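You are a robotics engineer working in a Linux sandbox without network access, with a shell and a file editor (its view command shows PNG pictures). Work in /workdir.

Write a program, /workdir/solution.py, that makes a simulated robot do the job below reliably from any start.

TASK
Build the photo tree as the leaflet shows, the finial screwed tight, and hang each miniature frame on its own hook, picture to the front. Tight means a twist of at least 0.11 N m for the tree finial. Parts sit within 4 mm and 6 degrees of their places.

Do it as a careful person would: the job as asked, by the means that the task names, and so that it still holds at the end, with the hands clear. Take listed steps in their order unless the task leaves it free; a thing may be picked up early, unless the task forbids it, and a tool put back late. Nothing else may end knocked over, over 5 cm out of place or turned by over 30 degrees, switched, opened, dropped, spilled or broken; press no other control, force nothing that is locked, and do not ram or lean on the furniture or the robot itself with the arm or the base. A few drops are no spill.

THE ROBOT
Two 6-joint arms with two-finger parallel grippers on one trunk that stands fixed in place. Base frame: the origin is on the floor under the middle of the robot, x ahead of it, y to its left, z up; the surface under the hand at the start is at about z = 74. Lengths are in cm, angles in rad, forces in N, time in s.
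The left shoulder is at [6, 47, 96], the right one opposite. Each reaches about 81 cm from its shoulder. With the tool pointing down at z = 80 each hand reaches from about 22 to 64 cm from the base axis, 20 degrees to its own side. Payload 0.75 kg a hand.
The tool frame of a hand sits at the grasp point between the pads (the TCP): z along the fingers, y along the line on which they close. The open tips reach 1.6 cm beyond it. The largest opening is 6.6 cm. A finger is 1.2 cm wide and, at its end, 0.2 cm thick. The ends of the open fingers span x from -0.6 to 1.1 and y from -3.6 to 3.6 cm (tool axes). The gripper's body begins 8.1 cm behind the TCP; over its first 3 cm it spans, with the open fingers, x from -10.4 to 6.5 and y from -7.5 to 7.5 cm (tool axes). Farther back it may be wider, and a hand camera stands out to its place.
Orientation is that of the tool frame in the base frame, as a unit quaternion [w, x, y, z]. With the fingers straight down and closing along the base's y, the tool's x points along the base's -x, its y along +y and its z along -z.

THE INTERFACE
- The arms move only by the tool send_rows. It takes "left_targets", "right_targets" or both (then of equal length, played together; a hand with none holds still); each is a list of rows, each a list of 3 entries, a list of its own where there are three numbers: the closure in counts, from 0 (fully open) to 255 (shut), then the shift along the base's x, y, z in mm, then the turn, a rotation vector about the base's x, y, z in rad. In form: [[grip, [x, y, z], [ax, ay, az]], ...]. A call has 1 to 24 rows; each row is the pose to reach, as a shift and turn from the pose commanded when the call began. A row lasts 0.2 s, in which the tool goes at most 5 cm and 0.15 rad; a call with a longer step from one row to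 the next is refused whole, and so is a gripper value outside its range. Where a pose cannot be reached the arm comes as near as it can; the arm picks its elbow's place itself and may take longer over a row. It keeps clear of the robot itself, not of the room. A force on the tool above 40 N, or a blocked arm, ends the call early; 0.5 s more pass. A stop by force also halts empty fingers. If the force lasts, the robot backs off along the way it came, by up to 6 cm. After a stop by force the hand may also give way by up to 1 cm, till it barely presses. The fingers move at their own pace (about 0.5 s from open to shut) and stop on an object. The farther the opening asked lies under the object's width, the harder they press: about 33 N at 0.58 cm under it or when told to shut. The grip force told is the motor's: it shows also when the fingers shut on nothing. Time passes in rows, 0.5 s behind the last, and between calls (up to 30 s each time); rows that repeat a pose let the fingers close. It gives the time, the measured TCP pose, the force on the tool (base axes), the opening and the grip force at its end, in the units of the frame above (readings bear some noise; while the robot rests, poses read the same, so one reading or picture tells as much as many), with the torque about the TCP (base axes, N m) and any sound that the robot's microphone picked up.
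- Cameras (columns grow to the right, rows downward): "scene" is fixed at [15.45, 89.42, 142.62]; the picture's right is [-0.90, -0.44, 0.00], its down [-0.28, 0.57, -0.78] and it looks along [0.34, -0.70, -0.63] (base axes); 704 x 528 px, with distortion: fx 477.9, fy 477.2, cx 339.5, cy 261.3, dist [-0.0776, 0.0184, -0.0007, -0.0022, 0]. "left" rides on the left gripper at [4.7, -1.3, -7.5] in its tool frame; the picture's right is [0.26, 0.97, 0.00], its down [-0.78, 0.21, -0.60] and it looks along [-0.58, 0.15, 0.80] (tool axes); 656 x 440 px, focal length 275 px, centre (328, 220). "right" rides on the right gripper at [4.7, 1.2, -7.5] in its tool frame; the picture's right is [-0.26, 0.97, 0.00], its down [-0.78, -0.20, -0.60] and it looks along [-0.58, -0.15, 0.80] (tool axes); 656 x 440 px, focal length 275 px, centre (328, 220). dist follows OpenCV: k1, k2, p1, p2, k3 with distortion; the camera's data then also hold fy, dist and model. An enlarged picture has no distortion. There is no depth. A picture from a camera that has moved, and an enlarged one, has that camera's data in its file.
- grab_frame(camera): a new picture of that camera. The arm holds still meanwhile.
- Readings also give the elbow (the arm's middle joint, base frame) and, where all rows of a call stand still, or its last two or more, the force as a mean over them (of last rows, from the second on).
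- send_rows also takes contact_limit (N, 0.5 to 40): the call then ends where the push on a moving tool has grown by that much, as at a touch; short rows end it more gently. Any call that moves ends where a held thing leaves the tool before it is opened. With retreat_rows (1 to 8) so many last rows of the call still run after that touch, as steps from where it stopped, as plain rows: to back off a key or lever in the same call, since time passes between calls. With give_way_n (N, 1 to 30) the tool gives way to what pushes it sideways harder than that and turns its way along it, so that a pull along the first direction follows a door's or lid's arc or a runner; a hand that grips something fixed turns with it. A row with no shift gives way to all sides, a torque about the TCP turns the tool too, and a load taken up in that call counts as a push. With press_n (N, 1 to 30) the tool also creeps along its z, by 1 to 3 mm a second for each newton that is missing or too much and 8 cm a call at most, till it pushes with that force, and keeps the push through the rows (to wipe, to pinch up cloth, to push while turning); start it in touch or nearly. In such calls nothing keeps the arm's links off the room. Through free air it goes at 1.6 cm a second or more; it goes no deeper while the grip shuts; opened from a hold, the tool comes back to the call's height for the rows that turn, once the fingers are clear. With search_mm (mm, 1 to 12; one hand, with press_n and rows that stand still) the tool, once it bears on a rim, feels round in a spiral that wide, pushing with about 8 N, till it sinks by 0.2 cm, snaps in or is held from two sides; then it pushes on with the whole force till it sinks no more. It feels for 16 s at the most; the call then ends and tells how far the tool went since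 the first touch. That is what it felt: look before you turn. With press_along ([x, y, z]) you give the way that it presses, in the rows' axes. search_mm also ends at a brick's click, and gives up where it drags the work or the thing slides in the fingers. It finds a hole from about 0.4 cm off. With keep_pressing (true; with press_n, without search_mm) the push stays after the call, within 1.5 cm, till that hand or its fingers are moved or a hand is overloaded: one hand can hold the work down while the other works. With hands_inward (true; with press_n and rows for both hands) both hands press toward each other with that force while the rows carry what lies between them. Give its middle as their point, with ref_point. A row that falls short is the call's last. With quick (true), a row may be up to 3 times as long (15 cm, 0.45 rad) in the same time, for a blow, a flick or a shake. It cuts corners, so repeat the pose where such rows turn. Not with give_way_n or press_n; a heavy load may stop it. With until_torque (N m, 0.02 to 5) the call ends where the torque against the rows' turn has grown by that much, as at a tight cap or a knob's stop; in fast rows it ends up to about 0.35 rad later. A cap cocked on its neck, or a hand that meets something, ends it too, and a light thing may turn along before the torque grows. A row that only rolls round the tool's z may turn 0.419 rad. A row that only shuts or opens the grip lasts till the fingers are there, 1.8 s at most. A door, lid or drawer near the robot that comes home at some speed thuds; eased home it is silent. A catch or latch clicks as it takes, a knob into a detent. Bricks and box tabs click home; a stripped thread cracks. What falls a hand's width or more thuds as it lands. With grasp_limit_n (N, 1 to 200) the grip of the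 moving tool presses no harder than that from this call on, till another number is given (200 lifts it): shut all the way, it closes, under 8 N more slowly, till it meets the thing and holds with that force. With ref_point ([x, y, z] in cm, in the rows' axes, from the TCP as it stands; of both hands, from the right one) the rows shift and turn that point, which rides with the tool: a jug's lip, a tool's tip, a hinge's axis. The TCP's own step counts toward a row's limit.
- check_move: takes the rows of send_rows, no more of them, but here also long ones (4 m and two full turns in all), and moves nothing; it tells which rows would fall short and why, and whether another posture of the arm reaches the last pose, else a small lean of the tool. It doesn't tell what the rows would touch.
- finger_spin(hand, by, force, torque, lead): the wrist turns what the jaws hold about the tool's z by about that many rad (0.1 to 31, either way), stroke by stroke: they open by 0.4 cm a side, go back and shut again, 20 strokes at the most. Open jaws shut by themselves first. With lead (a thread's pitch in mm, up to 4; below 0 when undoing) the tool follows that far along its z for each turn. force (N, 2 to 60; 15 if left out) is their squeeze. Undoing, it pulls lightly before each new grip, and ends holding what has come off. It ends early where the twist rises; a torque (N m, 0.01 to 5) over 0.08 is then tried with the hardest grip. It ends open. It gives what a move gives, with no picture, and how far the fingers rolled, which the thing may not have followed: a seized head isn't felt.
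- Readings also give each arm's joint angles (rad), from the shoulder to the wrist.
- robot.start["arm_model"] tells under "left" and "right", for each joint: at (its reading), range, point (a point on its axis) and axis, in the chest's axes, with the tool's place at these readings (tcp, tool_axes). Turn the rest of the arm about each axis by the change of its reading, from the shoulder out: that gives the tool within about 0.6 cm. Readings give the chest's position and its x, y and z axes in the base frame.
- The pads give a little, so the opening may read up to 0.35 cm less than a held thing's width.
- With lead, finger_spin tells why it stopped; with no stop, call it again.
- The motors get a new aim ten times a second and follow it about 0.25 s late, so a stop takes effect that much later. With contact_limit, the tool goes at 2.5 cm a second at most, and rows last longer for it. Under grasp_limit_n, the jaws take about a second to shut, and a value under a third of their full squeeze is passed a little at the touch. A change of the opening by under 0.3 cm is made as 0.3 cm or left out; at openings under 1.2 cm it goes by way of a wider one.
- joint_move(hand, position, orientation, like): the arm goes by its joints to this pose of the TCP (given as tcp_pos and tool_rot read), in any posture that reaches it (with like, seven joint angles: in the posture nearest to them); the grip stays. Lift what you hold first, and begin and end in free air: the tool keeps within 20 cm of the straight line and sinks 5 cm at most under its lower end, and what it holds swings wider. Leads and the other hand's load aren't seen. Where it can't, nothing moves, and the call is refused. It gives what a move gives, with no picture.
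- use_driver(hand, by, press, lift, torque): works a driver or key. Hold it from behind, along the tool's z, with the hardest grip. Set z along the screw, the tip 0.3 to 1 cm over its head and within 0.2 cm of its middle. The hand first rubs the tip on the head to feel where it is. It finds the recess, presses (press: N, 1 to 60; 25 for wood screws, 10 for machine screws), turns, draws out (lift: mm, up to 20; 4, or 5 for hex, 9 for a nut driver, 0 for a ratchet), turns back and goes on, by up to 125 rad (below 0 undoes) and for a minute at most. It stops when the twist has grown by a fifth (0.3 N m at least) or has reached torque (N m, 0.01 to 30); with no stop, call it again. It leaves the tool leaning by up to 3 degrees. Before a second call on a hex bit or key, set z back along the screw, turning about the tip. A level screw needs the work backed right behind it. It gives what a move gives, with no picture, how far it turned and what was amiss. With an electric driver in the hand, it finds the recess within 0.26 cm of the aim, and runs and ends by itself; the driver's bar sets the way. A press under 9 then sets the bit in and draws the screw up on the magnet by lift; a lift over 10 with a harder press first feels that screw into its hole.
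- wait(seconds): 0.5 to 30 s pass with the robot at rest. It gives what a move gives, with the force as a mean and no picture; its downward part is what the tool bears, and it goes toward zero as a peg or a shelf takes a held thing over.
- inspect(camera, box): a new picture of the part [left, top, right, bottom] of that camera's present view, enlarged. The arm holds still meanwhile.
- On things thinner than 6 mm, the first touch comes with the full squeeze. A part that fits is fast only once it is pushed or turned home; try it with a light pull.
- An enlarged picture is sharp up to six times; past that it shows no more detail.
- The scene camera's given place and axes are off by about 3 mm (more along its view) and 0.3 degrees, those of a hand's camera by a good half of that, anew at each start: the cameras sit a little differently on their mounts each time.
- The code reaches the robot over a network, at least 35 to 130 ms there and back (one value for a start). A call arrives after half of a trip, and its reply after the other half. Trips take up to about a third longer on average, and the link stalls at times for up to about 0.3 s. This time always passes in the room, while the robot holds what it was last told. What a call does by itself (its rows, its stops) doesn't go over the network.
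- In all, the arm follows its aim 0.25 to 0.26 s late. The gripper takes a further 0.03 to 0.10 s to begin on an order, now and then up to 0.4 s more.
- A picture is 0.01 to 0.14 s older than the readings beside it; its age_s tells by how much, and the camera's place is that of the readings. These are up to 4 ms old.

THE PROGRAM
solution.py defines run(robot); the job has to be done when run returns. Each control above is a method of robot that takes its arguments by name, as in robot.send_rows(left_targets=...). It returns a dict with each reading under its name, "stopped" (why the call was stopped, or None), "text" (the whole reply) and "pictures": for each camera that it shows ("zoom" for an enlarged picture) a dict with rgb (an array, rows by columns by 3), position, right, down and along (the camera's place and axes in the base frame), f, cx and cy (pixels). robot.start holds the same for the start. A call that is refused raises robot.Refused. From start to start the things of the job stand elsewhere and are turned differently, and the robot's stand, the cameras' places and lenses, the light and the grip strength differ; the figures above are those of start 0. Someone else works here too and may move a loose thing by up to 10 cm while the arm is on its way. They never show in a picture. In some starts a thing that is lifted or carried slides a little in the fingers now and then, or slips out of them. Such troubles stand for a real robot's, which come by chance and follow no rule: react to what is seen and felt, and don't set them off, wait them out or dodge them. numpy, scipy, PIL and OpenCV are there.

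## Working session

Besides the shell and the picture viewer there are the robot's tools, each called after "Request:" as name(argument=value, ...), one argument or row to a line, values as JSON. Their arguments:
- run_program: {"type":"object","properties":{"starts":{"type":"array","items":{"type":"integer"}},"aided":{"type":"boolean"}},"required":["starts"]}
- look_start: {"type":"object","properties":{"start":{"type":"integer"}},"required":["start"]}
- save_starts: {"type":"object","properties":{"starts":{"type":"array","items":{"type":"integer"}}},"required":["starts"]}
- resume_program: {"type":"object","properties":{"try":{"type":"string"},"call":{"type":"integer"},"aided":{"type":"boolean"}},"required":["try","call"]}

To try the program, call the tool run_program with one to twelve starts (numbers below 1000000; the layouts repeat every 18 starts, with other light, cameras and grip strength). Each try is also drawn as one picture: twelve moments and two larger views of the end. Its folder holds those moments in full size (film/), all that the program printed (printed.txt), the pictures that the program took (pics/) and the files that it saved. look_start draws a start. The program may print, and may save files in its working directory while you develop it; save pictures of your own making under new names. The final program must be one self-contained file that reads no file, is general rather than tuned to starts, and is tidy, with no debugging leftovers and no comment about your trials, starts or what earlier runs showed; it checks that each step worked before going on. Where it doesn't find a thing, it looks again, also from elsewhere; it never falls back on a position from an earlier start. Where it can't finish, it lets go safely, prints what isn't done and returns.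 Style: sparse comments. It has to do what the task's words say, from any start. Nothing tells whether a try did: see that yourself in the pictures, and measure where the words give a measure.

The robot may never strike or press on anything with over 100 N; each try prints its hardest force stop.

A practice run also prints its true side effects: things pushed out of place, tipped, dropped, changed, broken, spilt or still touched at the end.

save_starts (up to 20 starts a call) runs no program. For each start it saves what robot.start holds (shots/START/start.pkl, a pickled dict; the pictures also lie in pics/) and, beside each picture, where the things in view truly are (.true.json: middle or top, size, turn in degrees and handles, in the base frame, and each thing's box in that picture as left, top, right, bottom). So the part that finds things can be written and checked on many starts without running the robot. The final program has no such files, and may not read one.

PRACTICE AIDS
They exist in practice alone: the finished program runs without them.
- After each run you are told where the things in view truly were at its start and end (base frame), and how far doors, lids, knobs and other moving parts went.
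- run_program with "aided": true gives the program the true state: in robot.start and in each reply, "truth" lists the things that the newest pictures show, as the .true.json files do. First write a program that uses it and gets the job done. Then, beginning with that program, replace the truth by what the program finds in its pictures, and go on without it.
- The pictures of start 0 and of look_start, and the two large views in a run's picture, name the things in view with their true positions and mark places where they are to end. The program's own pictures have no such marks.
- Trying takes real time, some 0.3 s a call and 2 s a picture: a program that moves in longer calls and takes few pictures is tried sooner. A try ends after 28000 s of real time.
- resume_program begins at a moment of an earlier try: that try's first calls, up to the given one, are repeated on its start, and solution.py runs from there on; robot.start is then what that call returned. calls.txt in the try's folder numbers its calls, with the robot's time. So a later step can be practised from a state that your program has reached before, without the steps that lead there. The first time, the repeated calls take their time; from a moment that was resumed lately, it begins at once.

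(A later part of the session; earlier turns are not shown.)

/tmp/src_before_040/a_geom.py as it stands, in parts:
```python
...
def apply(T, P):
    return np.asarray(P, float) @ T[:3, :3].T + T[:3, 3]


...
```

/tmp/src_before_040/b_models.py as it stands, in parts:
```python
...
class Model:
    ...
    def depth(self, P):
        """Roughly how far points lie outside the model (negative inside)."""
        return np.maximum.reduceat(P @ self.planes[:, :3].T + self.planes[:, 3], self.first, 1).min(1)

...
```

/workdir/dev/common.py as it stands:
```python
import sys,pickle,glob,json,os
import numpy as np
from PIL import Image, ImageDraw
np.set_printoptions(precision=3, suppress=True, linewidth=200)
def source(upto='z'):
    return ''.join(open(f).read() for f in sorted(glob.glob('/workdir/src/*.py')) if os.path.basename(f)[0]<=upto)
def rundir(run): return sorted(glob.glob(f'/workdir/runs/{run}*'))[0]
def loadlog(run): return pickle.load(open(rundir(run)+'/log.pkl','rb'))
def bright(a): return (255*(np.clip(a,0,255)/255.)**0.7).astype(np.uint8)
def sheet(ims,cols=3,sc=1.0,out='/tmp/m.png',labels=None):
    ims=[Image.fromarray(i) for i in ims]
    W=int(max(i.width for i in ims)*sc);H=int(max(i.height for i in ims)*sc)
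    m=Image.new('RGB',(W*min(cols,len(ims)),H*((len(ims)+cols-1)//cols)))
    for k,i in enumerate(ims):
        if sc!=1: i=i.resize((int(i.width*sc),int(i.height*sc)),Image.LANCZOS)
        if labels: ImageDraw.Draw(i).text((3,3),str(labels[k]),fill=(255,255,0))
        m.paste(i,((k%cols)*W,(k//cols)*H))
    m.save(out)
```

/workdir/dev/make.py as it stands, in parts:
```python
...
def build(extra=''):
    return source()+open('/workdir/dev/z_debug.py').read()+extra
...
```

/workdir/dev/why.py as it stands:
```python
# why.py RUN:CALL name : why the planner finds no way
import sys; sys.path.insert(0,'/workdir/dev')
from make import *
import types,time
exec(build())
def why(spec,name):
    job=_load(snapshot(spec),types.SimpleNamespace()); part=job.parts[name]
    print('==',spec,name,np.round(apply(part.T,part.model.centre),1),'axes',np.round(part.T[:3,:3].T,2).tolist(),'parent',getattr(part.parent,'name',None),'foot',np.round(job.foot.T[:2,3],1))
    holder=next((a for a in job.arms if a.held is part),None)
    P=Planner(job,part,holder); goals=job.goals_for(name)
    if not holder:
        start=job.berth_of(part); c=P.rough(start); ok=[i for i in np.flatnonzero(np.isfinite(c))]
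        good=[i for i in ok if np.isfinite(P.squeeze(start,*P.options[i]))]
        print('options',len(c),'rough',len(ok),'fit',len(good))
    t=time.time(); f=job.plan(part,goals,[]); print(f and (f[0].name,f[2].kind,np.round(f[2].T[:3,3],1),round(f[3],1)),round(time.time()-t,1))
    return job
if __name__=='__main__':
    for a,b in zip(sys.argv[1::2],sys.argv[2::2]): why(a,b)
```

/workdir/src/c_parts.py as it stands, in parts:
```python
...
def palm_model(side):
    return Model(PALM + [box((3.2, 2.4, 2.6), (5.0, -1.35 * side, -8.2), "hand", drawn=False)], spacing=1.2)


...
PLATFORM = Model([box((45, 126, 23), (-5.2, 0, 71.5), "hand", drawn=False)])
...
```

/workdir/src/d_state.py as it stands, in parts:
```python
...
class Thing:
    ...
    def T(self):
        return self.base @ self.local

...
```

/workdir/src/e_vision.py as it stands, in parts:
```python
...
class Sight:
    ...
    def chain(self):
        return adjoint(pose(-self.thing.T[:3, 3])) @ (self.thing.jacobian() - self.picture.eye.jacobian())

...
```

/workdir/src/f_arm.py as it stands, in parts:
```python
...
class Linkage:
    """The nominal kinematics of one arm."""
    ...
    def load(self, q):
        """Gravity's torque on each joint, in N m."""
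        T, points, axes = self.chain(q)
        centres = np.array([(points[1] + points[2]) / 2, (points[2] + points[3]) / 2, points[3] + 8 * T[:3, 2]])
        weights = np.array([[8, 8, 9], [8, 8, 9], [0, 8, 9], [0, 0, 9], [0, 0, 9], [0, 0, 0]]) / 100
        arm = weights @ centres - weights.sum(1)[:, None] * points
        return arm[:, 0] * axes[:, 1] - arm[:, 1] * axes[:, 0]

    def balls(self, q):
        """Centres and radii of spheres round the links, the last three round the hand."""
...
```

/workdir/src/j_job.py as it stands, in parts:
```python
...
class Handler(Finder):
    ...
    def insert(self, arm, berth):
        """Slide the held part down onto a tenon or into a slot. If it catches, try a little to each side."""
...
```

```bash
cd /workdir && grep -E "site|foot" runs/043_start53/notes.txt | cut -c1-200 | head -20; awk -F'[][]' '$2>=340 && $2<=600' runs/043_start53/notes.txt | cut -c1-200
```

```text
[40] candidate foot [44.8  7.2 74. ] 0.68 scene
[44] pinned foot [44.8  7.1 75.8] -90 0 [0.87, 0.78]
[74] SNAP foot
[74] site 36.5 6.125191131945336 20.0 38.0
[74] site 36.5 6.125191131945336 12.0 38.0
[74] site 36.5 4.884088517521079 20.0 38.3
[74] site 36.5 4.884088517521079 12.0 38.0
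[74] site 36.5 7.379929328684938 20.0 38.0
[74] site 36.5 7.379929328684938 12.0 38.8
[74] site 36.5 4.145478651605494 20.0 38.9
[74] site 36.5 4.145478651605494 12.0 38.8
[74] site 36.5 8.649641461910683 20.0 38.4
[74] site 36.5 8.649641461910683 12.0 38.1
[74] site 38.0 7.288540696670438 20.0 38.5
[74] site 38.0 7.288540696670438 12.0 38.5
[74] site 38.0 6.012196936161608 20.0 38.7
[74] site 38.0 6.012196936161608 12.0 38.2
[74] site 38.0 8.581254575402909 20.0 38.6
[74] site 38.0 8.581254575402909 12.0 38.9
[74] site 38.0 5.253622911682498 20.0 38.1
[341] confirm short 0.66 [ 0.2 -0.3 -0.1]
[345] confirm short 0.75 [-0.   0.  -0.1]
[348] gripped short 0.28 0.38 [ 1.1  0.5 -0.4  0.3 -0.2 -0.1]
[351] DISTRUST left 0.37 0.42
[351] WEAK [('short', array([0.35, 0.21]))]
[353] DISTRUST left 0.44 0.5
[353] WEAK [('short', array([0.38, 0.32]))]
[355] in hand short 0.71 [ 9.1 -0.3  4.5  3.  -1.7 -9.4]
[355] SNAP short in hand
[355] plan short left goal [-0.94  0.   -0.34  0.12  0.94 -0.32] 17.8
[359] measure 0.55 0.68 [ 0.2 -0.2 39.1  0.4 -1.1  0.8] slid [ 1.4  0.2  0.7  0.2 -0.9 -0.6] doubt 0.076
[361] measure 0.61 0.66 [-0.1  0.5 26.6  0.1 -0.6  0.3] slid [ 0.2  0.   0.3  0.   0.  -0.5] doubt 0.070
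[363] ready [ 0.1  0.5 23.9  0.1  0.1  0.1]
[364]   down [-0.3  0.  21.1  0.   0.   0.1] [0.8, -1.8, 4.8]
[365]   down [-0.7 -0.3 14.3 -0.   0.1 -0. ] [0.9, -4.2, 4.1]
[366]   down [-0.1  0.6 11.9  0.4 -0.2 -0.4] [-0.4, -2.8, 5.0]
[367]   down [-1.   0.4  6.9  0.1  0.5 -0.2] [-2.4, 15.2, 0.7]
[368]   down [ 0.5  0.5  3.1 -0.   0.1 -0.2] [-3.0, 9.4, 3.0]
[369]   down [-0.7  1.5 -0.3  0.5  0.4 -0.2] [0.6, -2.7, 5.8]
[370]   down [ 0.3  0.3 -4.6  0.2  0.2 -0.2] [-2.1, 6.9, 3.7]
[372] DISTRUST left 0.43 0.43
[372] WEAK [('short', array([0.31, 0.23]))]
[373] DISTRUST left 0.6 0.63
[374] DISTRUST left 0.39 0.37
[374] WEAK [('short', array([0.31, 0.2 ]))]
[375] DISTRUST left 0.58 0.65
[376] DISTRUST left 0.46 0.5
[376] WEAK [('short', array([0.13, 0.11]))]
[377] TROUBLE Missing(<<run_path>.Thing object at 0x7f860b91adb0>) short watch:1805 < measure:1949 < insert:1994 < set_down:2031 < mount:2362
[377] SNAP trouble
[378] tree [-21.74  -1.67] [-0.38 -1.2   4.38] [0.84 0.84 0.89]
[379] review {}
[380] review {}
[380] SNAP short
[380] plan short left goal [-0.96  0.05 -0.29  0.13  0.95 -0.29] 17.8
[383] measure 0.67 0.66 [ 1.6  7.1 39.8  1.9  0.5  0.8] slid [ 2.5 -0.2  7.7  0.2 -2.6  1.2] doubt 0.102
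[386] measure 0.70 0.67 [-0.2 -0.9 24.6  0.1 -0.2 -1.1] slid [ 0.4 -0.4 -0.2  0.9  0.1  0.2] doubt 0.084
[388] ready [-0.2  0.2 23.8 -0.   0.1  0.3]
[389]   down [-1.5  0.5 19.2  0.3  0.2  0.1] [0.8, -5.5, 4.0]
[390]   down [ 0.4 -0.3 14.9 -0.3 -0.3 -0.1] [-1.6, 7.9, 1.9]
[391]   down [ 0.  -0.2 10.6 -0.1 -0.1 -0. ] [-0.7, 3.7, 4.2]
[392]   down [ 0.5  0.5  7.   0.1  0.3 -0. ] [-1.4, 4.2, 3.9]
[393]   down [-0.6  0.4  4.5  0.2 -0.   0.2] [-0.6, 0.2, 4.4]
[394]   down [ 0.  -0.1  1.   0.  -0.2 -0.1] [0.3, -2.3, 5.4]
[395]   down [ 0.6  0.5 -2.9  0.1 -0.2 -0.5] [-0.7, -3.6, 5.9]
[396]   down [ 0.1  0.7 -7.2  0.2  0.   0.1] [-2.6, 13.8, 2.6]
[397] DISTRUST left 0.48 0.63
[398] DISTRUST left 0.35 0.36
[399] WEAK [('short', array([0.3 , 0.19, 0.29])), ('threaded trunk', array([0.82, 0.65, 0.19]))]
[401] tree [-21.73  -1.64] [-1.23 -2.32 -1.  ] [0.25 0.68 0.86]
[403] tree [-21.73  -1.64] [-1.22 -2.64 -1.11] [0.17 0.7  0.81]
[405] tree [-21.73  -1.65] [-1.43 -3.   -1.17] [0.13 0.7  0.81]
[407] DISTRUST left 0.38 0.39
[408] WEAK [('short', array([0.13, 0.08, 0.41])), ('threaded trunk', array([0.72, 0.58, 0.31]))]
[410] tree [-21.73  -1.65] [-1.57 -3.44 -4.65] [0.35 0.65 0.71]
[413] WEAK [('short', array([0.49, 0.39, 0.17])), ('threaded trunk', array([0.81, 0.87, 0.29]))]
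[414] TROUBLE Missing(<<run_path>.Thing object at 0x7f860b91adb0>) short watch:1805 < measure:1949 < insert:1994 < set_down:2031 < mount:2362
[414] SNAP trouble
[415] tree [-21.72  -1.66] [ -1.55  -3.45 -11.75] [0.79 0.8  0.81]
[416] review {'short': '0.33'}
[417] review {'short': '0.34'}
[417] SNAP short
[417] plan short left goal [-0.96  0.01 -0.26  0.09  0.96 -0.26] 17.8
[421] measure 0.57 0.68 [ 2.8  0.5 36.1  2.1  0.4 -5.7] slid [ 8.1 -0.6  4.1  0.1 -2.7  1.4] doubt 0.080
[424] measure 0.69 0.68 [ 0.  -0.  26.1  2.1  0.8 -0.1] slid [-0.1 -0.   0.1 -0.2 -2.1  0.3] doubt 0.063
[428] ready [ 0.2 -0.  25.3 -0.3 -0.1  0.1]
[429]   down [-0.3 -0.2 21.  -0.2 -0.6  0. ] [1.0, -4.0, 4.0]
[430]   down [-1.2  0.3 14.7  0.1  0.5 -0.1] [-0.6, 7.1, 1.6]
[431]   down [ 0.4  0.2 11.1  0.1  0.2 -0.4] [-0.8, -4.4, 4.6]
[432]   down [-0.6  0.3  9.9  0.1  0.1 -0.2] [-0.3, -0.8, 5.3]
[433]   down [ 0.1  0.1  5.5  0.1 -0.5  0.2] [-0.8, 2.9, 4.8]
[434]   down [-0.2  0.1  1.4 -0.1  0.3  0.1] [-0.6, -3.2, 5.7]
[435]   down [ 1.1  0.6 -2.2  0.2  0.3 -0.3] [0.4, -2.9, 5.7]
[436]   down [ 0.4 -0.1 -5.4  0.2 -0.3 -0.1] [0.6, -4.0, 6.9]
[437] DISTRUST left 0.49 0.61
[438] DISTRUST left 0.24 0.25
[439] WEAK [('short', array([0.04, 0.01, 0.36]))]
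[440] DISTRUST left 0.6 0.51
[441] DISTRUST left 0.51 0.52
[442] WEAK [('short', array([0.34, 0.36, 0.2 ])), ('threaded trunk', array([0.71, 0.65, 0.26]))]
[444] tree [-21.73  -1.64] [ -2.14  -4.37 -13.89] [0.31 0.61 0.68]
[446] tree [-21.73  -1.64] [ -2.16  -4.68 -13.92] [0.24 0.62 0.73]
[448] tree [-21.73  -1.64] [ -2.35  -5.02 -13.89] [0.36 0.61 0.7 ]
[450] DISTRUST left 0.53 0.55
[451] WEAK [('short', array([0.33, 0.25, 0.1 ])), ('threaded trunk', array([0.73, 0.71, 0.3 ]))]
[452] TROUBLE Missing(<<run_path>.Thing object at 0x7f860b91adb0>) short watch:1805 < measure:1949 < insert:1994 < set_down:2031 < mount:2362
[452] SNAP trouble
[453] tree [-21.73  -1.64] [-2.46 -5.23 -7.22] [0.81 0.83 0.95]
[454] review {'short': '0.14'}
[455] review {'short': '0.19'}
[455] SNAP short
[455] plan short left goal [-0.96 -0.16 -0.21 -0.09  0.94 -0.32] 17.8
[457] DISTRUST left 0.59 0.62
[458] DISTRUST left 0.49 0.54
[459] WEAK [('short', array([0.46, 0.26, 0.23]))]
[461] DISTRUST left 0.5 0.57
[462] WEAK [('short', array([0.55, 0.38, 0.3 ]))]
[465] measure 0.66 0.73 [  3.2 -18.   34.4   3.1   7.    8.9] slid [  8.    3.  -11.3 -10.4  -4.1   1.9] doubt 0.068
[468] measure 0.71 0.72 [ 0.7 -0.7 27.1  0.2 -0.   0.1] slid [ 0.3 -0.1  0.  -0.   0.  -0.2] doubt 0.085
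[471] ready [-0.5  0.  23.4 -0.1 -0.2 -0.1]
[472]   down [ 0.6  0.3 20.5 -0.  -0.4 -0.1] [-2.4, 14.7, -1.1]
[473]   down [ 0.6 -0.2 16.1  0.  -0.1  0.1] [0.9, 1.7, 3.5]
[474]   down [ 0.8 -0.1 10.9 -0.1 -0.2 -0.2] [-0.4, -3.4, 3.4]
[475]   down [-0.1  0.1  6.3 -0.  -0.4  0.1] [0.0, 2.0, 2.7]
[476]   down [ 1.   0.1  3.7  0.1 -0.4 -0.1] [-0.1, 1.5, 2.4]
[477]   down [ 0.9  0.1  0.8  0.  -0.3 -0.1] [-1.1, -1.2, 6.2]
[478]   down [-0.1  0.2 -2.3  0.2 -0.2 -0.1] [0.9, -1.5, 4.7]
[479]   down [ 1.6  0.2 -4.2  0.5 -0.4 -0.3] [-0.7, 2.0, 6.9]
[481] DISTRUST left 0.46 0.49
[482] WEAK [('short', array([0.41, 0.3 , 0.22]))]
[483] DISTRUST left 0.59 0.65
[484] DISTRUST left 0.42 0.47
[485] WEAK [('short', array([0.49, 0.31, 0.31]))]
[488] measure 0.60 0.66 [-0.1 -0.4  1.4  1.9  5.3  0.3] slid [-6.6  0.  -2.3 -1.6 -0.7  6.5] doubt 0.033
[493] left short 0.69 [ 0.1 -0.8  0.3  1.  -0.4  0.7]
[493] SNAP plate
[493] plan plate right ('peg', array([ 31.4, -26.9,  74.6])) [-1.    0.    0.    0.    0.1  -0.99] 17.4
[500] confirm plate 0.75 [1.4 0.6 0.4]
[504] confirm plate 0.77 [-0.   0.1  0. ]
[507] gripped plate 5.88 6.0 [-0.4  0.5 -0.   0.5  0.  -0.2]
[510] in hand plate 0.84 [ 0.8  0.7 -0.5 -0.5  0.1  0. ]
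[510] SNAP plate in hand
[510] plan plate right ('peg', array([ 31.4, -26.9,  74.6])) [-1.    0.01 -0.    0.    0.11 -0.99] 16.9
[514] measure 0.95 0.63 [-1.1 -0.5 29.1  0.7  0.1 -0.3] slid [-0.2  0.1  0.7  0.1  0.6  0.1] doubt 0.069
[517] measure 0.90 0.56 [ 2.6 -0.6 14.6  0.  -6.  -0.3] slid [-0.1 -0.   0.4  0.3  0.3  0.2] doubt 0.082
[522] ready [-0.2  0.3  7.2 -0.3 -0.3 -0.3]
[523]   down [-1.4  0.8  5.   0.1  0.1  0.5] [2.6, 3.3, 3.9]
[524]   down [-1.1  1.   3.9  0.3  0.3  0.5] [3.6, 4.3, 14.3]
[525]   down [-0.9  1.3  2.6  0.4  0.4 -0.1] [1.9, 2.4, 16.8]
[526]   down [-0.2  1.1 -0.5  0.3  0.1 -0.5] [-7.9, -7.9, 17.7]
[527]   down [ 0.2  1.7 -5.1  0.1 -0.4 -0.1] [-3.5, -6.5, 13.8]
[528] DISTRUST right 0.43 0.42
[528] measure 0.37 0.48 [ 2.  -2.4  2.2 -1.7 -5.9  0.3] slid [-3.  -0.2 -1.1  0.5 -1.6 -0.6] doubt 0.141
[530] measure 0.76 0.48 [ 1.6 -2.6  3.1 -5.1 -5.2  0.9] slid [-0.9 -0.2 -1.1  0.5 -3.4 -0.8] doubt 0.083
[532] measure 0.81 0.45 [ 0.4 -0.7  4.  -7.3 -4.7  0.8] slid [-0.4 -0.1 -1.9  0.3 -2.8 -0.5] doubt 0.090
[533]   down [-6.4  3.3 -0.4  1.1  0.4  1.1] [5.2, 0.3, 0.8]
[534]   down [-2.4  3.3  2.6  0.5  0.7 -0.4] [9.7, 9.0, -6.0]
[535]   down [-0.7  2.9  1.6  0.9  0.3  0.4] [5.2, 6.3, 5.5]
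[536]   down [ 0.3  0.8 -2.   0.2 -0.   0.1] [-5.2, -4.8, 6.6]
[537]   down [-0.5  1.1 -3.5  0.2 -0.  -0.2] [-9.9, -11.1, 20.4]
[538] measure 0.84 0.50 [-1.3  0.9  0.5 -3.   0.3 -0.2] slid [-0.3  0.  -3.7  0.2 -3.1  0. ] doubt 0.126
[542] DISTRUST right 0.59 0.72
[542] left plate 0.82 [ 0.2  0.8 -1.3  2.4 -0.8  0.2]
[542] plan plate right goal [ 1.    0.    0.    0.    0.41 -0.91] 12.3
[546] confirm plate 0.87 [0.8 0.2 0.3]
[550] confirm plate 0.85 [0.  0.2 0.1]
[553] gripped plate 5.88 6.0 [-0.7  0.1 -0.8 -0.  -0.   0.1]
[556] in hand plate 0.71 [ 1.1 -1.   0.3 -0.   2.4  0.1]
[556] SNAP plate in hand
[556] plan plate right goal [ 1.    0.    0.    0.    0.37 -0.93] 6.8
[560] measure 0.84 0.83 [-3.4 -2.  30.5  0.4 -1.  -0.4] slid [ 2.1  0.4 -3.2 -1.3  0.6 -0.6] doubt 0.095
[564] measure 0.90 0.92 [-3.7 -1.9 18.3 -1.2  7.  -0.2] slid [ 1.1 -0.  -3.   0.2 -1.1  0.3] doubt 0.101
[570] ASTRAY [-0.    0.02  0.02  0.01 -0.    0.  ] [ 1.21  0.8   1.3  -0.39  0.76 -1.84]  hand out of reach, approached as far as the arm can: row 5 (row 5: the arm would meet the robot's body; short 
[571] TROUBLE Stopped('the right arm fell short')  moved:956 < send:963 < drive:1002 < settle:1029 < insert:1988
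[571] SNAP trouble
[572] tree [-21.76  -1.67] [-3.08 -6.25 -7.05] [0.78 0.82 0.87]
[573] review {}
[574] review {}
[574] SNAP plate
[574] plan plate right goal [ 1.    0.   -0.02 -0.02  0.37 -0.93] 7.9
[578] measure 0.85 0.72 [ 1.1 -4.3 22.3 -1.3 -0.7 -0.3] slid [-0.4  0.2 -0.4 -0.3 -0.7  0.1] doubt 0.088
[581] measure 0.90 0.91 [-2.7 -0.9 16.9 -0.3  6.4 -0.3] slid [ 0.5  0.  -1.  -0.3 -0.2  0. ] doubt 0.098
[589] ready [ 0.5  0.6  7.2  0.  -0.1 -0.3]
[590]   down [-0.9  0.3  6.1  0.2  0.5  0.1] [7.3, 5.3, 4.4]
[591]   down [-1.1  0.3  5.8  0.1  0.5  0. ] [-1.0, -15.4, 5.4]
[592] ASTRAY [ 0.    0.04 -0.01 -0.01  0.01 -0.  ] [ 1.21  0.8   1.33 -0.41  0.72 -1.82]  hand out of reach, approached as far as the arm can: row 3 (row 3: the arm would meet the robot's body; short 
[593] TROUBLE Stopped('the right arm fell short')  moved:956 < send:963 < drive:1002 < line:1014 < sink:1957
[593] SNAP trouble
[594] tree [-21.74  -1.62] [-4.4  -6.97 -7.84] [0.8  0.82 0.87]
[595] review {}
[596] review {}
[596] SNAP plate
[596] TROUBLE Trouble('no way to handle the plate')  bring:2071 < mount:2362 < work:2420 < build:2445
[596] SNAP trouble
[597] tree [-21.73  -1.61] [-4.4  -6.96 -7.86] [0.81 0.82 0.87]
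[598] review {}
[599] review {}
[599] SNAP plate
[599] TROUBLE Trouble('no way to handle the plate')  bring:2071 < mount:2362 < work:2420 < build:2445
[599] SNAP trouble
[600] tree [-21.73  -1.61] [-4.39 -6.93 -7.86] [0.81 0.82 0.87]
```

```bash
cd /workdir && timeout 550 python3 dev/why.py 043_start51:389 plate 043_start51:100 plate 043_start51:351 plate 043_start51:74 plate 2>&1 | tail -20; sed -n 1,60p src/b_models.py
```

```text
== 043_start51:389 plate [ 43.4 -39.4  76. ] axes [[-0.21, -0.98, -0.0], [0.98, -0.21, 0.0], [-0.0, -0.0, 1.0]] parent frame board foot [36.2  5.1]
options 324 rough 79 fit 68
None 1.2
== 043_start51:100 plate [ 43.5 -39.4  76. ] axes [[-0.21, -0.98, 0.0], [0.98, -0.21, 0.0], [-0.0, 0.0, 1.0]] parent frame board foot [36.2  5.1]
options 324 rough 79 fit 68
('right', 'peg', array([32.1,  4.2, 75.2]), np.float64(1.1)) 0.1
== 043_start51:351 plate [ 43.5 -39.4  76. ] axes [[-0.21, -0.98, 0.0], [0.98, -0.21, 0.0], [-0.0, 0.0, 1.0]] parent frame board foot [36.2  5.1]
options 324 rough 79 fit 68
('right', 'peg', array([32.1,  4.2, 75.2]), np.float64(2.3)) 0.1
== 043_start51:74 plate [ 43.5 -39.4  76. ] axes [[-0.21, -0.98, 0.0], [0.98, -0.21, 0.0], [-0.0, 0.0, 1.0]] parent frame board foot [54.9 -8. ]
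options 324 rough 79 fit 68
('right', 'peg', array([50.7, -8. , 75.2]), np.float64(1.2)) 0.1
# ---------------------------------------------------------------- shapes

# Mean and spread of each stuff's brightness, redness and yellowness, taking the table as neutral.
STUFFS = {"mark": (-1.0, 0, 0, 0.6, 0.3, 0.3), "table": (-0.1, 0, 0, 0.3, 0.03, 0.04), "wood": (-0.42, 0.15, 0.25, 0.3, 0.04, 0.065),
          "marble": (0.1, -0.02, -0.11, 0.3, 0.03, 0.04), "bark": (-1.0, 0.28, 0.35, 0.22, 0.06, 0.08),
          "iron": (-1.05, -0.01, -0.02, 0.28, 0.07, 0.1), "brass": (-0.55, 0.23, 0.58, 0.3, 0.08, 0.16),
          "steel": (-0.4, -0.03, -0.12, 0.3, 0.04, 0.06), "hand": (-1.3, 0, -0.05, 0.4, 0.07, 0.1),
          "red": (-0.72, 0.75, 0.47, 0.3, 0.18, 0.12), "blue": (-0.69, -0.18, -0.67, 0.3, 0.1, 0.2),
          "green": (-0.73, -0.41, 0.19, 0.3, 0.15, 0.08), "yellow": (-0.48, 0.21, 0.71, 0.3, 0.05, 0.15),
          "white": (-0.05, -0.01, -0.08, 0.3, 0.03, 0.045), "purple": (-0.56, 0.25, -0.35, 0.3, 0.06, 0.15)}
VIEWS = np.array([(np.sqrt(1 - z * z) * np.cos(2.4 * i), np.sqrt(1 - z * z) * np.sin(2.4 * i), z)
                  for i, z in enumerate(np.linspace(-0.995, 0.995, 240))])


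class Solid:
    """A convex piece. Edges of faces whose normal is in `seams` are joints, not outlines."""

    def __init__(self, points, stuff, seams=(), creases=True, drawn=True):
        hull = ConvexHull(points)
        self.points, self.stuff = hull.points[hull.vertices], stuff
        self.triangles = hull.points[hull.simplices]
        self.planes = hull.equations[np.unique(hull.equations.round(4), axis=0, return_index=True)[1]]
        self.edges = []
        normals = hull.equations[:, :3]
        for i, k in itertools.product(range(len(normals) if drawn else 0), range(3)):
            j = hull.neighbors[i, k]
            bend = normals[i] @ normals[j]
            if j > i and bend < 0.9999 and all(max(normals[i] @ s, normals[j] @ s) < 0.999 for s in seams):
                a, b = hull.points[np.delete(hull.simplices[i], k)]
                self.edges.append(np.r_[a, b, normals[i], normals[j], creases and bend < 0.85])

    def surface(self, spacing):
        out = []
        for corners in self.triangles:
            n = int(norm(corners - np.roll(corners, 1, 0)).max() / spacing) + 1
            ij = np.array(np.triu_indices(n + 1)).T
            out.append(np.c_[ij[:, 0], ij[:, 1] - ij[:, 0], n - ij[:, 1]] / n @ corners)
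        P = np.vstack([self.points] + out)
        return P[np.unique(np.floor(P / spacing), axis=0, return_index=True)[1]]


def box(size, centre, stuff, **kw):
    return Solid(grid(*[(-0.5, 0.5)] * 3) * size + centre, stuff, **kw)


def rod(a, b, ra, rb, stuff, n=12, ends=(False, False), **kw):
    a, b = np.array(a, float), np.array(b, float)
    axis = unit(b - a)
    u = unit(cross(axis, Y if abs(axis[1]) < 0.9 else X))
    t = (np.arange(n) + 0.5) * 2 * np.pi / n
    ring = np.outer(np.cos(t), u) + np.outer(np.sin(t), cross(axis, u))
    seams = [s for s, shown in zip((-axis, axis), ends) if not shown]
    return Solid(np.vstack([a + ra * ring, b + rb * ring]), stuff, seams, **kw)


def wire(points, radius, stuff):
    return [rod(a, b, radius, radius, stuff) for a, b in zip(points, points[1:])]


def drum(z0, z1, r0, r1, stuff, n=32, ends=(True, True), **kw):
```

```bash
cd /workdir && cat src/c_parts.py; cat dev/make.py
```

```text
# ---------------------------------------------------------------- the kit and the hands

KNOTS = {"long": ((4.11, 0.82), (11.23, 2.38), (14.0, 2.6)),
         "middle": ((3.08, 0.8), (7.76, 2.38), (9.5, 2.6)),
         "short": ((2.09, 0.73), (4.24, 2.38), (5.0, 2.6))}
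TRUNK_TOP, HUB_TOP, FOOT_TOP, BOARD_TOP, BAIL_TOP = 6.3, 1.2, 2.0, 0.6, 7.85
SLOT_Y, SLOT_DEPTH = -4.2, 0.8
TRUNK_SPOTS = {"lower trunk": (9.5, 3.5), "upper trunk": (9.5, 10.5), "threaded trunk": (9.5, -3.5)}
SEATS = {"long": (-10, 0), "middle": (-4, 4), "short": (2, 8.5)}
HOLDERS = grid((1.05, 9.57), (-8.33, 0, 8.33))[:, ::-1]
PLATE_SPOT = (0, -7.5)
# From the leaflet: each frame's branch and side (-1 is left, seen from the front).
HOOKS = {"red": ("long", -1), "blue": ("long", 1), "green": ("middle", -1), "yellow": ("middle", 1),
         "white": ("short", -1), "purple": ("short", 1)}
# What each piece of the stem goes onto, at what height, and how deep.
STACK = {"lower trunk": ("foot", FOOT_TOP, 1.6), "long": ("lower trunk", TRUNK_TOP, 2.8),
         "upper trunk": ("lower trunk", TRUNK_TOP + HUB_TOP, 1.6), "middle": ("upper trunk", TRUNK_TOP, 2.8),
         "threaded trunk": ("upper trunk", TRUNK_TOP + HUB_TOP, 1.6), "short": ("threaded trunk", TRUNK_TOP, 2.2)}
ORDER = [*STACK, "plate", "finial", *HOOKS]


def tenon(z0, z1):
    square = grid((-1, 1), (-1, 1))
    rings = ((0.45, z0), (0.45, z1 - 0.2), (0.31, z1))
    return Solid(np.vstack([np.c_[square * r, np.full(4, z)] for r, z in rings]), "brass")


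def trunk_model(threaded):
    wood = [drum(0, 2.0, 1.094, 1.093, "bark", ends=(True, False)),
            drum(2.0, 3.9, 1.093, 0.978, "bark", ends=(False, False)),
            drum(3.9, TRUNK_TOP, 0.978, 1.086, "bark", ends=(False, True))]
    stud = [tenon(TRUNK_TOP, 7.47), drum(7.47, 8.47, 0.29, 0.29, "steel", 16, (False, True))]
    return Model(wood + (stud if threaded else [tenon(TRUNK_TOP, 9.1)]), rectangle(0.98, 0.98, 0 * Z, -Z))


def branch_model(knots):
    solids = [box((2.19, 2.19, HUB_TOP), Z * HUB_TOP / 2, "iron")]
    for side in (-1, 1):
        x, z = side * knots[-1][0], knots[-1][1]
        solids += wire([(side * 0.9, 0, 0.6)] + [(side * a, 0, b) for a, b in knots], 0.345, "iron")
        solids += wire([(x, 0, z), (x, -2.2, z), (x, -2.6, z + 0.5)], 0.19, "brass")
        leaf = [(side * (0.39 * abs(x) + a), y, b) for a, b in ((0.85, 1.4), (0.95, 2.3), (2.45, 3.3), (1.9, 1.7)) for y in (0.1, 0.3)]
        solids.append(Solid(leaf, "green", drawn=False))
    return Model(solids, rectangle(0.98, 0.98, Z * HUB_TOP) + rectangle(0.98, 0.98, 0 * Z, -Z))


def frame_model(colour):
    bail = [(-0.8, 0, 5.8), (-1.0, 0, 6.87), (0, 0, BAIL_TOP), (1.0, 0, 6.87), (0.8, 0, 5.8)]
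    return Model([box((5.2, 0.92, 5.8), Z * 2.9, colour)] + wire(bail, 0.11, "brass"),
                 [edge for face in (Y, -Y) for edge in rectangle(4.03, 4.65, 0.46 * face + 2.9 * Z, face)])


def board_model(depth, blocks):
    solids = [box(size, (x, y, BOARD_TOP + size[2] / 2), "wood") for size, (x, y) in blocks]
    return Model([box((25, depth, BOARD_TOP), Z * BOARD_TOP / 2, "wood")] + solids, spacing=0.7)


FOOT = Model([lathe(((6.99, 0), (6.99, 1.86), (6.85, FOOT_TOP)), "marble", 72), tenon(FOOT_TOP, 3.6)],
             rectangle(6.12, 0.48, np.array([0, SLOT_Y, FOOT_TOP])))
FINIAL = Model([drum(0, 1.11, 0.8, 0.8, "brass", ends=(True, False)), drum(2.95, 3.0, 0.76, 0.7, "brass", ends=(False, True)),
                lathe(((0.8, 1.11), (1.29, 1.49), (1.29, 2.54), (0.7, 3.0)), "brass", 32)], spacing=0.3)
PLATE = Model([box((6.0, 0.36, 2.8), Z * 1.4, "brass")])
PLAIN_TRUNK, THREADED_TRUNK = trunk_model(False), trunk_model(True)
BRANCHES = {name: branch_model(knots) for name, knots in KNOTS.items()}
FRAMES = {colour: frame_model(colour) for colour in HOOKS}
BRANCH_BOARD = board_model(31, [((1.55, 1.55, 1.2), at) for at in SEATS.values()])
FRAME_BOARD = board_model(24, [((6.4, 2.2, 0.97), at) for at in HOLDERS] + [((7.2, 1.6, 0.8), PLATE_SPOT)])

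FINGER = np.array([[.81, 0, 1.65], [-.17, 0, 1.62], [.81, .19, 1.65], [-.17, .19, 1.62],
                   [2.3, .52, -4], [-2.6, .67, -5], [1.92, 2.72, -4], [-2.6, 3.0, -5]])
KNUCKLE = np.array([[x, y, z] for y in (0.6, 2.9) for x, z in (
    (2.0, -3.9), (2.7, -4.3), (3.0, -5.0), (2.8, -5.7), (2.0, -8.1), (-3.6, -8.1), (-3.0, -4.6))])
PINCH = np.array([0.32, 0.0, 1.15])
OPEN, HAND_EYE = 6.59, np.array([4.7, 0, -7.5])
PALM = [box((6.6, 15.0, 3.0), (0.2, 0, -9.6), "hand", drawn=False),
        box((7.0, 7.0, 8.0), (0, 0, -14.5), "hand", drawn=False),
        box((8.4, 5.2, 6.0), (-6.2, 0, -11.1), "hand", drawn=False)]


@lru_cache(maxsize=None)
def finger_model(opening):
    return Model([Solid((shape + Y * opening / 2) * (1, side, 1), "hand", creases=False, drawn=shape is FINGER)
                  for side in (-1, 1) for shape in (FINGER, KNUCKLE)], spacing=0.8)


@lru_cache(maxsize=None)
def palm_model(side):
    return Model(PALM + [box((3.2, 2.4, 2.6), (5.0, -1.35 * side, -8.2), "hand", drawn=False)], spacing=1.2)


LINK = Model([drum(-4, 36, 4.5, 4.5, "hand", 8, drawn=False)])
ELBOW = Model([drum(-6, 6, 7.3, 7.3, "hand", 10, drawn=False)])
PLATFORM = Model([box((45, 126, 23), (-5.2, 0, 71.5), "hand", drawn=False)])
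TABLE_TOP = Model([box((122, 74, 14), (0, 37, -7), "table", drawn=False)])
# The space behind the frame board, where the leaflet leans, from the middle of the table's front edge.
LEAFLET = Model([Solid(np.array([(x, y, z) for x in (-6, 61) for y, z in ((39, 0), (74, 0), (50, 28), (74, 28))]),
                       "mark", drawn=False)])


# make.py [layout] [RUN:CALL] [extra.py]
import sys,base64; sys.path.insert(0,'/workdir/dev')
from common import *
def truth(s):
    out={}
    for k in (s,s+18):
        for f in glob.glob(f'/workdir/shots/{k}/pics/*.true.json'):
            for t in json.load(open(f))['things']: out.setdefault(t['name'],{a:t[a] for a in('centre','yaw','tilt')})
    if 'miniature board' not in out:
        spots=dict(zip(("purple", "red", "green", "blue", "yellow", "white"),[(x,y) for y in (1.05,9.57) for x in (-8.33,0,8.33)]))
        n=next(n for n in spots if n+' miniature frame' in out); t=out[n+' miniature frame']; a=np.radians(t['yaw']); x,y=spots[n]
        out['miniature board']=dict(centre=[float(t['centre'][0]-x*np.cos(a)+y*np.sin(a)),float(t['centre'][1]-x*np.sin(a)-y*np.cos(a)),74.8],yaw=t['yaw'],tilt=0)
    return out
def build(extra=''):
    return source()+open('/workdir/dev/z_debug.py').read()+extra
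def snapshot(spec):
    run,call=spec.split(':'); return pickle.load(open(rundir(run)+'/fits.pkl','rb'))[2][int(call)]
if __name__=='__main__':
    extra=''
    for f in sys.argv[1:]:
        if f.isdigit(): L=int(f); extra+=f'\n_LAYOUT={L}\nTRUTH={{{L}:{truth(L)!r}}}\n'
        if ':' in f: extra+=f'\n_BASE={f.split(":")[1]}\n_SNAP={base64.b64encode(snapshot(f))!r}\n'
        if f.endswith('.py'): extra+=open(f).read()
    open('/workdir/solution.py','w').write(build(extra))
```

```bash
cd /workdir && cat dev/calls.py; python3 - <<'E'
import pickle
for run,calls in (('043_start51',(384,385,386)),('043_start53',(570,571,592,593))):
    st,log=pickle.load(open(f'/workdir/runs/{run}/log.pkl','rb'))
    for c in calls:
        n,k,d=log[c-1]
        print(run,c,n,d.get('stopped'),d['text'][:420].replace('\n',' | '))
E
awk -F'[][]' '$2>=366 && $2<=390' runs/043_start51/notes.txt | cut -c1-200
```

```text
import sys; sys.path.insert(0,'/workdir/dev')
from common import *
from show import numbers
base=pickle.load(open(rundir(sys.argv[1])+'/fits.pkl','rb'))[0]; _,log=loadlog(sys.argv[1])
for c in numbers(sys.argv[2:]):
    if not 0<=c-base-1<len(log): continue
    n,k,r=log[c-base-1]
    if n in('inspect','grab_frame'): print(c,n,k['camera']); continue
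    h='left' if 'left_targets' in k or k.get('hand')=='left' else 'right'; rows=k.get(h+'_targets')
    print(c,n,h,f"t{r['t']}",(len(rows),rows[-1][0],np.round(rows[-1][1],1).tolist(),np.round(rows[-1][2],2).tolist()) if rows else k,{a:b for a,b in k.items() if 'targets' not in a} if rows else '','p',r[h+'_tcp_pos'],'F',r[h+'_wrist_force'],'M',r[h+'_ft_torque'],'w',r[h+'_grip_width'],r[h+'_grip_force'],r['stopped'] or '')
    if os.environ.get('T'): print(r['text'])
043_start51 384 inspect None 2.12 times; it has an f, cx and cy of its own
043_start51 385 inspect None 5.87 times; it has an f, cx and cy of its own
043_start51 386 send_rows None t: 532.8 | left_tcp_pos: [36.36, 4.86, 100.71] | left_tool_rot: [0.228, 0.595, 0.751, -0.174] | left_wrist_force: [2.9, -2.8, 3.2] | left_mean force: [2.25, -1.75, 2.04] | left_ft_torque: [0.21, 0.28, -0.14] | left_grip_width: 3.75 | left_grip_force: 0.1 | left_joint angles: [0.85, 0.23, 0.0, 1.557, 0.337, 0.853, -0.646] | left_elbow: [14.3, 37.5, 123.9] | left hand out of reach, approached as far as the arm can: row 1 (row 1: the arm c
043_start53 570 send_rows None t: 757.3 | left_tcp_pos: [16.31, 38.3, 96.51] | left_tool_rot: [0.267, 0.327, 0.901, -0.095] | left_wrist_force: [0.2, 0.1, 0.4] | left_mean force: [0.14, -0.39, -0.18] | left_ft_torque: [-0.01, 0.01, 0.01] | left_grip_width: 1.76 | left_grip_force: 0.0 | left_joint angles: [0.738, -1.293, 0.0, 2.754, -0.028, 1.105, 0.045] | left_elbow: [-14.08, 65.3, 110.03] | right_tcp_pos: [31.55, 5.01, 79.19] | right_tool_rot: [-0.084, 0.975, 0.077, 0
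043_start53 571 send_rows None t: 759.0 | left_tcp_pos: [16.31, 38.3, 96.51] | left_tool_rot: [0.267, 0.327, 0.901, -0.095] | left_wrist_force: [0.8, -0.6, -0.2] | left_mean force: [0.31, -0.18, 0.35] | left_ft_torque: [-0.01, 0.02, 0.0] | left_grip_width: 1.76 | left_grip_force: 0.0 | left_joint angles: [0.738, -1.293, 0.0, 2.754, -0.028, 1.105, 0.045] | left_elbow: [-14.08, 65.3, 110.03] | right_tcp_pos: [31.38, 4.58, 79.05] | right_tool_rot: [-0.022, 0.98, 0.077, 0.
043_start53 592 send_rows None t: 785.1 | left_tcp_pos: [16.31, 38.3, 96.51] | left_tool_rot: [0.268, 0.327, 0.901, -0.096] | left_wrist_force: [0.7, 0.6, 0.3] | left_ft_torque: [0.03, 0.04, 0.02] | left_grip_width: 1.76 | left_grip_force: 0.0 | left_joint angles: [0.738, -1.293, 0.0, 2.754, -0.028, 1.105, 0.045] | left_elbow: [-14.08, 65.3, 110.03] | right_tcp_pos: [31.42, 4.92, 78.64] | right_tool_rot: [-0.091, 0.974, 0.077, 0.192] | right_wrist_force: [-1.3, -15.0, 
043_start53 593 send_rows None t: 787.0 | left_tcp_pos: [16.31, 38.3, 96.51] | left_tool_rot: [0.268, 0.327, 0.901, -0.096] | left_wrist_force: [1.2, -0.3, 0.1] | left_mean force: [0.25, -0.36, -0.02] | left_ft_torque: [0.03, 0.0, -0.02] | left_grip_width: 1.76 | left_grip_force: 0.0 | left_joint angles: [0.738, -1.293, 0.0, 2.754, -0.028, 1.105, 0.045] | left_elbow: [-14.13, 65.29, 109.89] | right_tcp_pos: [30.29, 5.32, 79.92] | right_tool_rot: [-0.038, 0.976, 0.09, 0
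[366] in hand short 0.75 [ 0.  -0.1 -0.  -0.2  0.2 -0.1]
[366] SNAP short in hand
[366] plan short left goal [ 0.    1.   -0.    0.51 -0.   -0.86] 0.7
[371] measure 0.68 0.72 [-1.2  1.1 45.7  0.2  0.4  0.3] slid [ 0.3 -0.1 -0.5 -0.   0.4  0.1] doubt 0.020
[374] measure 0.67 0.77 [-0.1  0.4 27.9  0.1  0.2  0.2] slid [ 0.1 -0.  -0.1  0.   0.1 -0. ] doubt 0.019
[377] ready [ 0.4  0.1 23.1 -0.2  0.   0.2]
[378]   down [-0.1 -0.9 16.8  0.2  0.1  0.2] [-1.7, 2.7, 0.3]
[379]   down [ 0.  -1.5 12.7  0.1 -0.2  0.1] [-0.5, -1.5, 5.7]
[380]   down [ 0.8 -0.1 11.4  0.1 -0.8  0. ] [0.7, 0.0, 10.2]
[381]   down [ 1.3 -0.5 11.1  0.2 -0.7  0.1] [-4.5, 6.6, 7.2]
[382]   down [ 1.5 -0.4 11.1  0.2 -0.7  0.1] [-3.8, 5.2, 9.9]
[385] measure 0.61 0.59 [ 0.8 -1.6 11.9  0.7 -0.7 -0. ] slid [-0.  -0.   0.1  0.   0.  -0. ] doubt 0.024
[386] ASTRAY [-0.01  0.04 -0.   -0.    0.03 -0.01] [ 0.85  0.23  1.56  0.34  0.85 -0.65] dth: 2.48
[386] TROUBLE Stopped('the left arm fell short')  moved:956 < send:963 < jaws:1059 < let_go:1920 < leave:1927
[386] SNAP trouble
[387] tree [-13.16   9.54] [0.27 1.32 0.32] [0.68 0.77 0.77]
[388] review {}
[389] review {}
[389] SNAP short
[389] SNAP plate
[389] TROUBLE Trouble('no way to handle the plate')  bring:2071 < mount:2362 < work:2420 < build:2445
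[389] SNAP trouble
[390] tree [-13.14   9.53] [0.34 1.36 0.46] [0.66 0.77 0.78]
```

```bash
cd /workdir && python3 - <<'E'
import pickle,re
for run,calls in (('043_start51',(386,)),('043_start53',(570,592))):
    st,log=pickle.load(open(f'/workdir/runs/{run}/log.pkl','rb'))
    for c in calls:
        n,k,d=log[c-1]
        print(run,c,n,d.get('stopped'),[l for l in d['text'].split('\n') if 'reach' in l], k if len(str(k))<500 else '')
import glob,collections
cnt=collections.Counter()
for f in sorted(glob.glob('/workdir/runs/04[23]_start*/log.pkl')):
    st,log=pickle.load(open(f,'rb'))
    for n,k,d in log:
        for l in d['text'].split('\n'):
            if 'reach' in l: cnt[f.split('/')[3][:3]+re.sub(r'[\d.]+','#',l)[:170]]+=1
for k,v in cnt.most_common(): print(v,k)
E
```

```text
043_start51 386 send_rows None ["left hand out of reach, approached as far as the arm can: row 1 (row 1: the arm can't take that pose from this posture; short by 0.0 cm and 0.052 rad)"] {'left_targets': [[109, [0.0, 0.0, 0.0], [0.0, 0.0, 0.0]], [109, [0.0, 0.0, 0.0], [0.0, 0.0, 0.0]]]}
043_start53 570 send_rows None ["right hand out of reach, approached as far as the arm can: row 5 (row 5: the arm would meet the robot's body; short by 0.3 cm and 0.0 rad)"] 
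043_start53 592 send_rows None ["right hand out of reach, approached as far as the arm can: row 3 (row 3: the arm would meet the robot's body; short by 0.4 cm and 0.017 rad)"] 
9 042right hand out of reach, approached as far as the arm can: row # (row #: the arm can't take that pose from this posture; short by # cm and # rad)
3 042left hand out of reach, approached as far as the arm can: row # (row #: the arm can't take that pose from this posture; short by # cm and # rad)
2 043right hand out of reach, approached as far as the arm can: row # (row #: the arm would meet the robot's body; short by # cm and # rad)
1 042left hand out of reach, approached as far as the arm can: row # (row #: the arm would meet the robot's body; short by # cm and # rad)
1 043left hand out of reach, approached as far as the arm can: row # (row #: the arm can't take that pose from this posture; short by # cm and # rad)
```

```bash
cd /workdir && cat > /tmp/t1.py <<'E'
import sys; sys.path.insert(0,'/workdir/dev')
from make import *
exec(build())
import re
for f in sorted(glob.glob('/workdir/runs/0[2-4]*_start*/log.pkl')):
    try: st,log=pickle.load(open(f,'rb'))
    except Exception: continue
    for i,(n,k,d) in enumerate(log):
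        for l in d['text'].split('\n'):
            if "robot's body" in l:
                h=l.split()[0]; L=Linkage(1 if h=='left' else -1); q=np.delete(d[h+'_joint angles'],2); T=L.chain(q)[0]
                c,r=L.balls(q)
                P=apply(T,palm_model(L.side).cloud); dep=PLATFORM.depth(P)
                print(f.split('/')[3],i+1,h,l[-32:],np.round(T[:3,3],1),'z',np.round(T[:3,2],2),'x',np.round(T[:3,0],2),'palm %.1f'%dep.min(),np.round(P[dep.argmin()],1),'links',np.round((PLATFORM.depth(c)-r)[5:].min(),1))
E
python3 /tmp/t1.py; for s in 37 40 44; do grep -E "site|plan plate" runs/042_start$s/notes.txt | cut -c1-150 | sort -k6 -n | awk 'NR<=2 || /plate/' | head -8; done
```

```text
038_start6 103 right dy; short by 0.0 cm and 0.0 rad) [33.4  1.4 77.1] z [ 0.8   0.35 -0.48] x [-0.45 -0.19 -0.88] palm -0.4 [16.7 -2.9 82.6] links -2.2
038_start6 113 right ; short by 0.4 cm and 0.017 rad) [33.3  1.4 78.2] z [ 0.84  0.37 -0.41] x [-0.38 -0.15 -0.91] palm -0.8 [16.5 -3.8 82.2] links -2.9
042_start42 784 left ; short by 0.6 cm and 0.035 rad) [11.8 42.2 96.1] z [ 0.27 -0.15 -0.95] x [-0.7   0.65 -0.3 ] palm 17.5 [  3.7  45.7 100.5] links 10.0
043_start53 570 right dy; short by 0.3 cm and 0.0 rad) [31.6  5.  79.2] z [ 0.36  0.19 -0.91] x [0.92 0.12 0.38] palm 1.2 [18.2  4.5 84.2] links -0.1
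043_start53 592 right ; short by 0.4 cm and 0.017 rad) [31.5  5.  78.7] z [ 0.36  0.21 -0.91] x [0.91 0.11 0.39] palm 0.8 [18.1  4.3 83.6] links -0.3
[347] plan plate right goal [-1.    0.    0.    0.    0.67 -0.74] 2.2
[363] plan plate right goal [-1.    0.01 -0.    0.01  0.67 -0.75] 2.1
[379] plan plate right goal [-1.    0.    0.    0.    0.67 -0.74] 3.6
[397] plan plate right goal [-1.   -0.02  0.02 -0.03  0.64 -0.77] 2.6
[330] plan plate right goal [-1.    0.    0.    0.    0.67 -0.74] 1.9
[345] plan plate right goal [-1.   -0.01  0.01 -0.02  0.67 -0.74] 1.7
```

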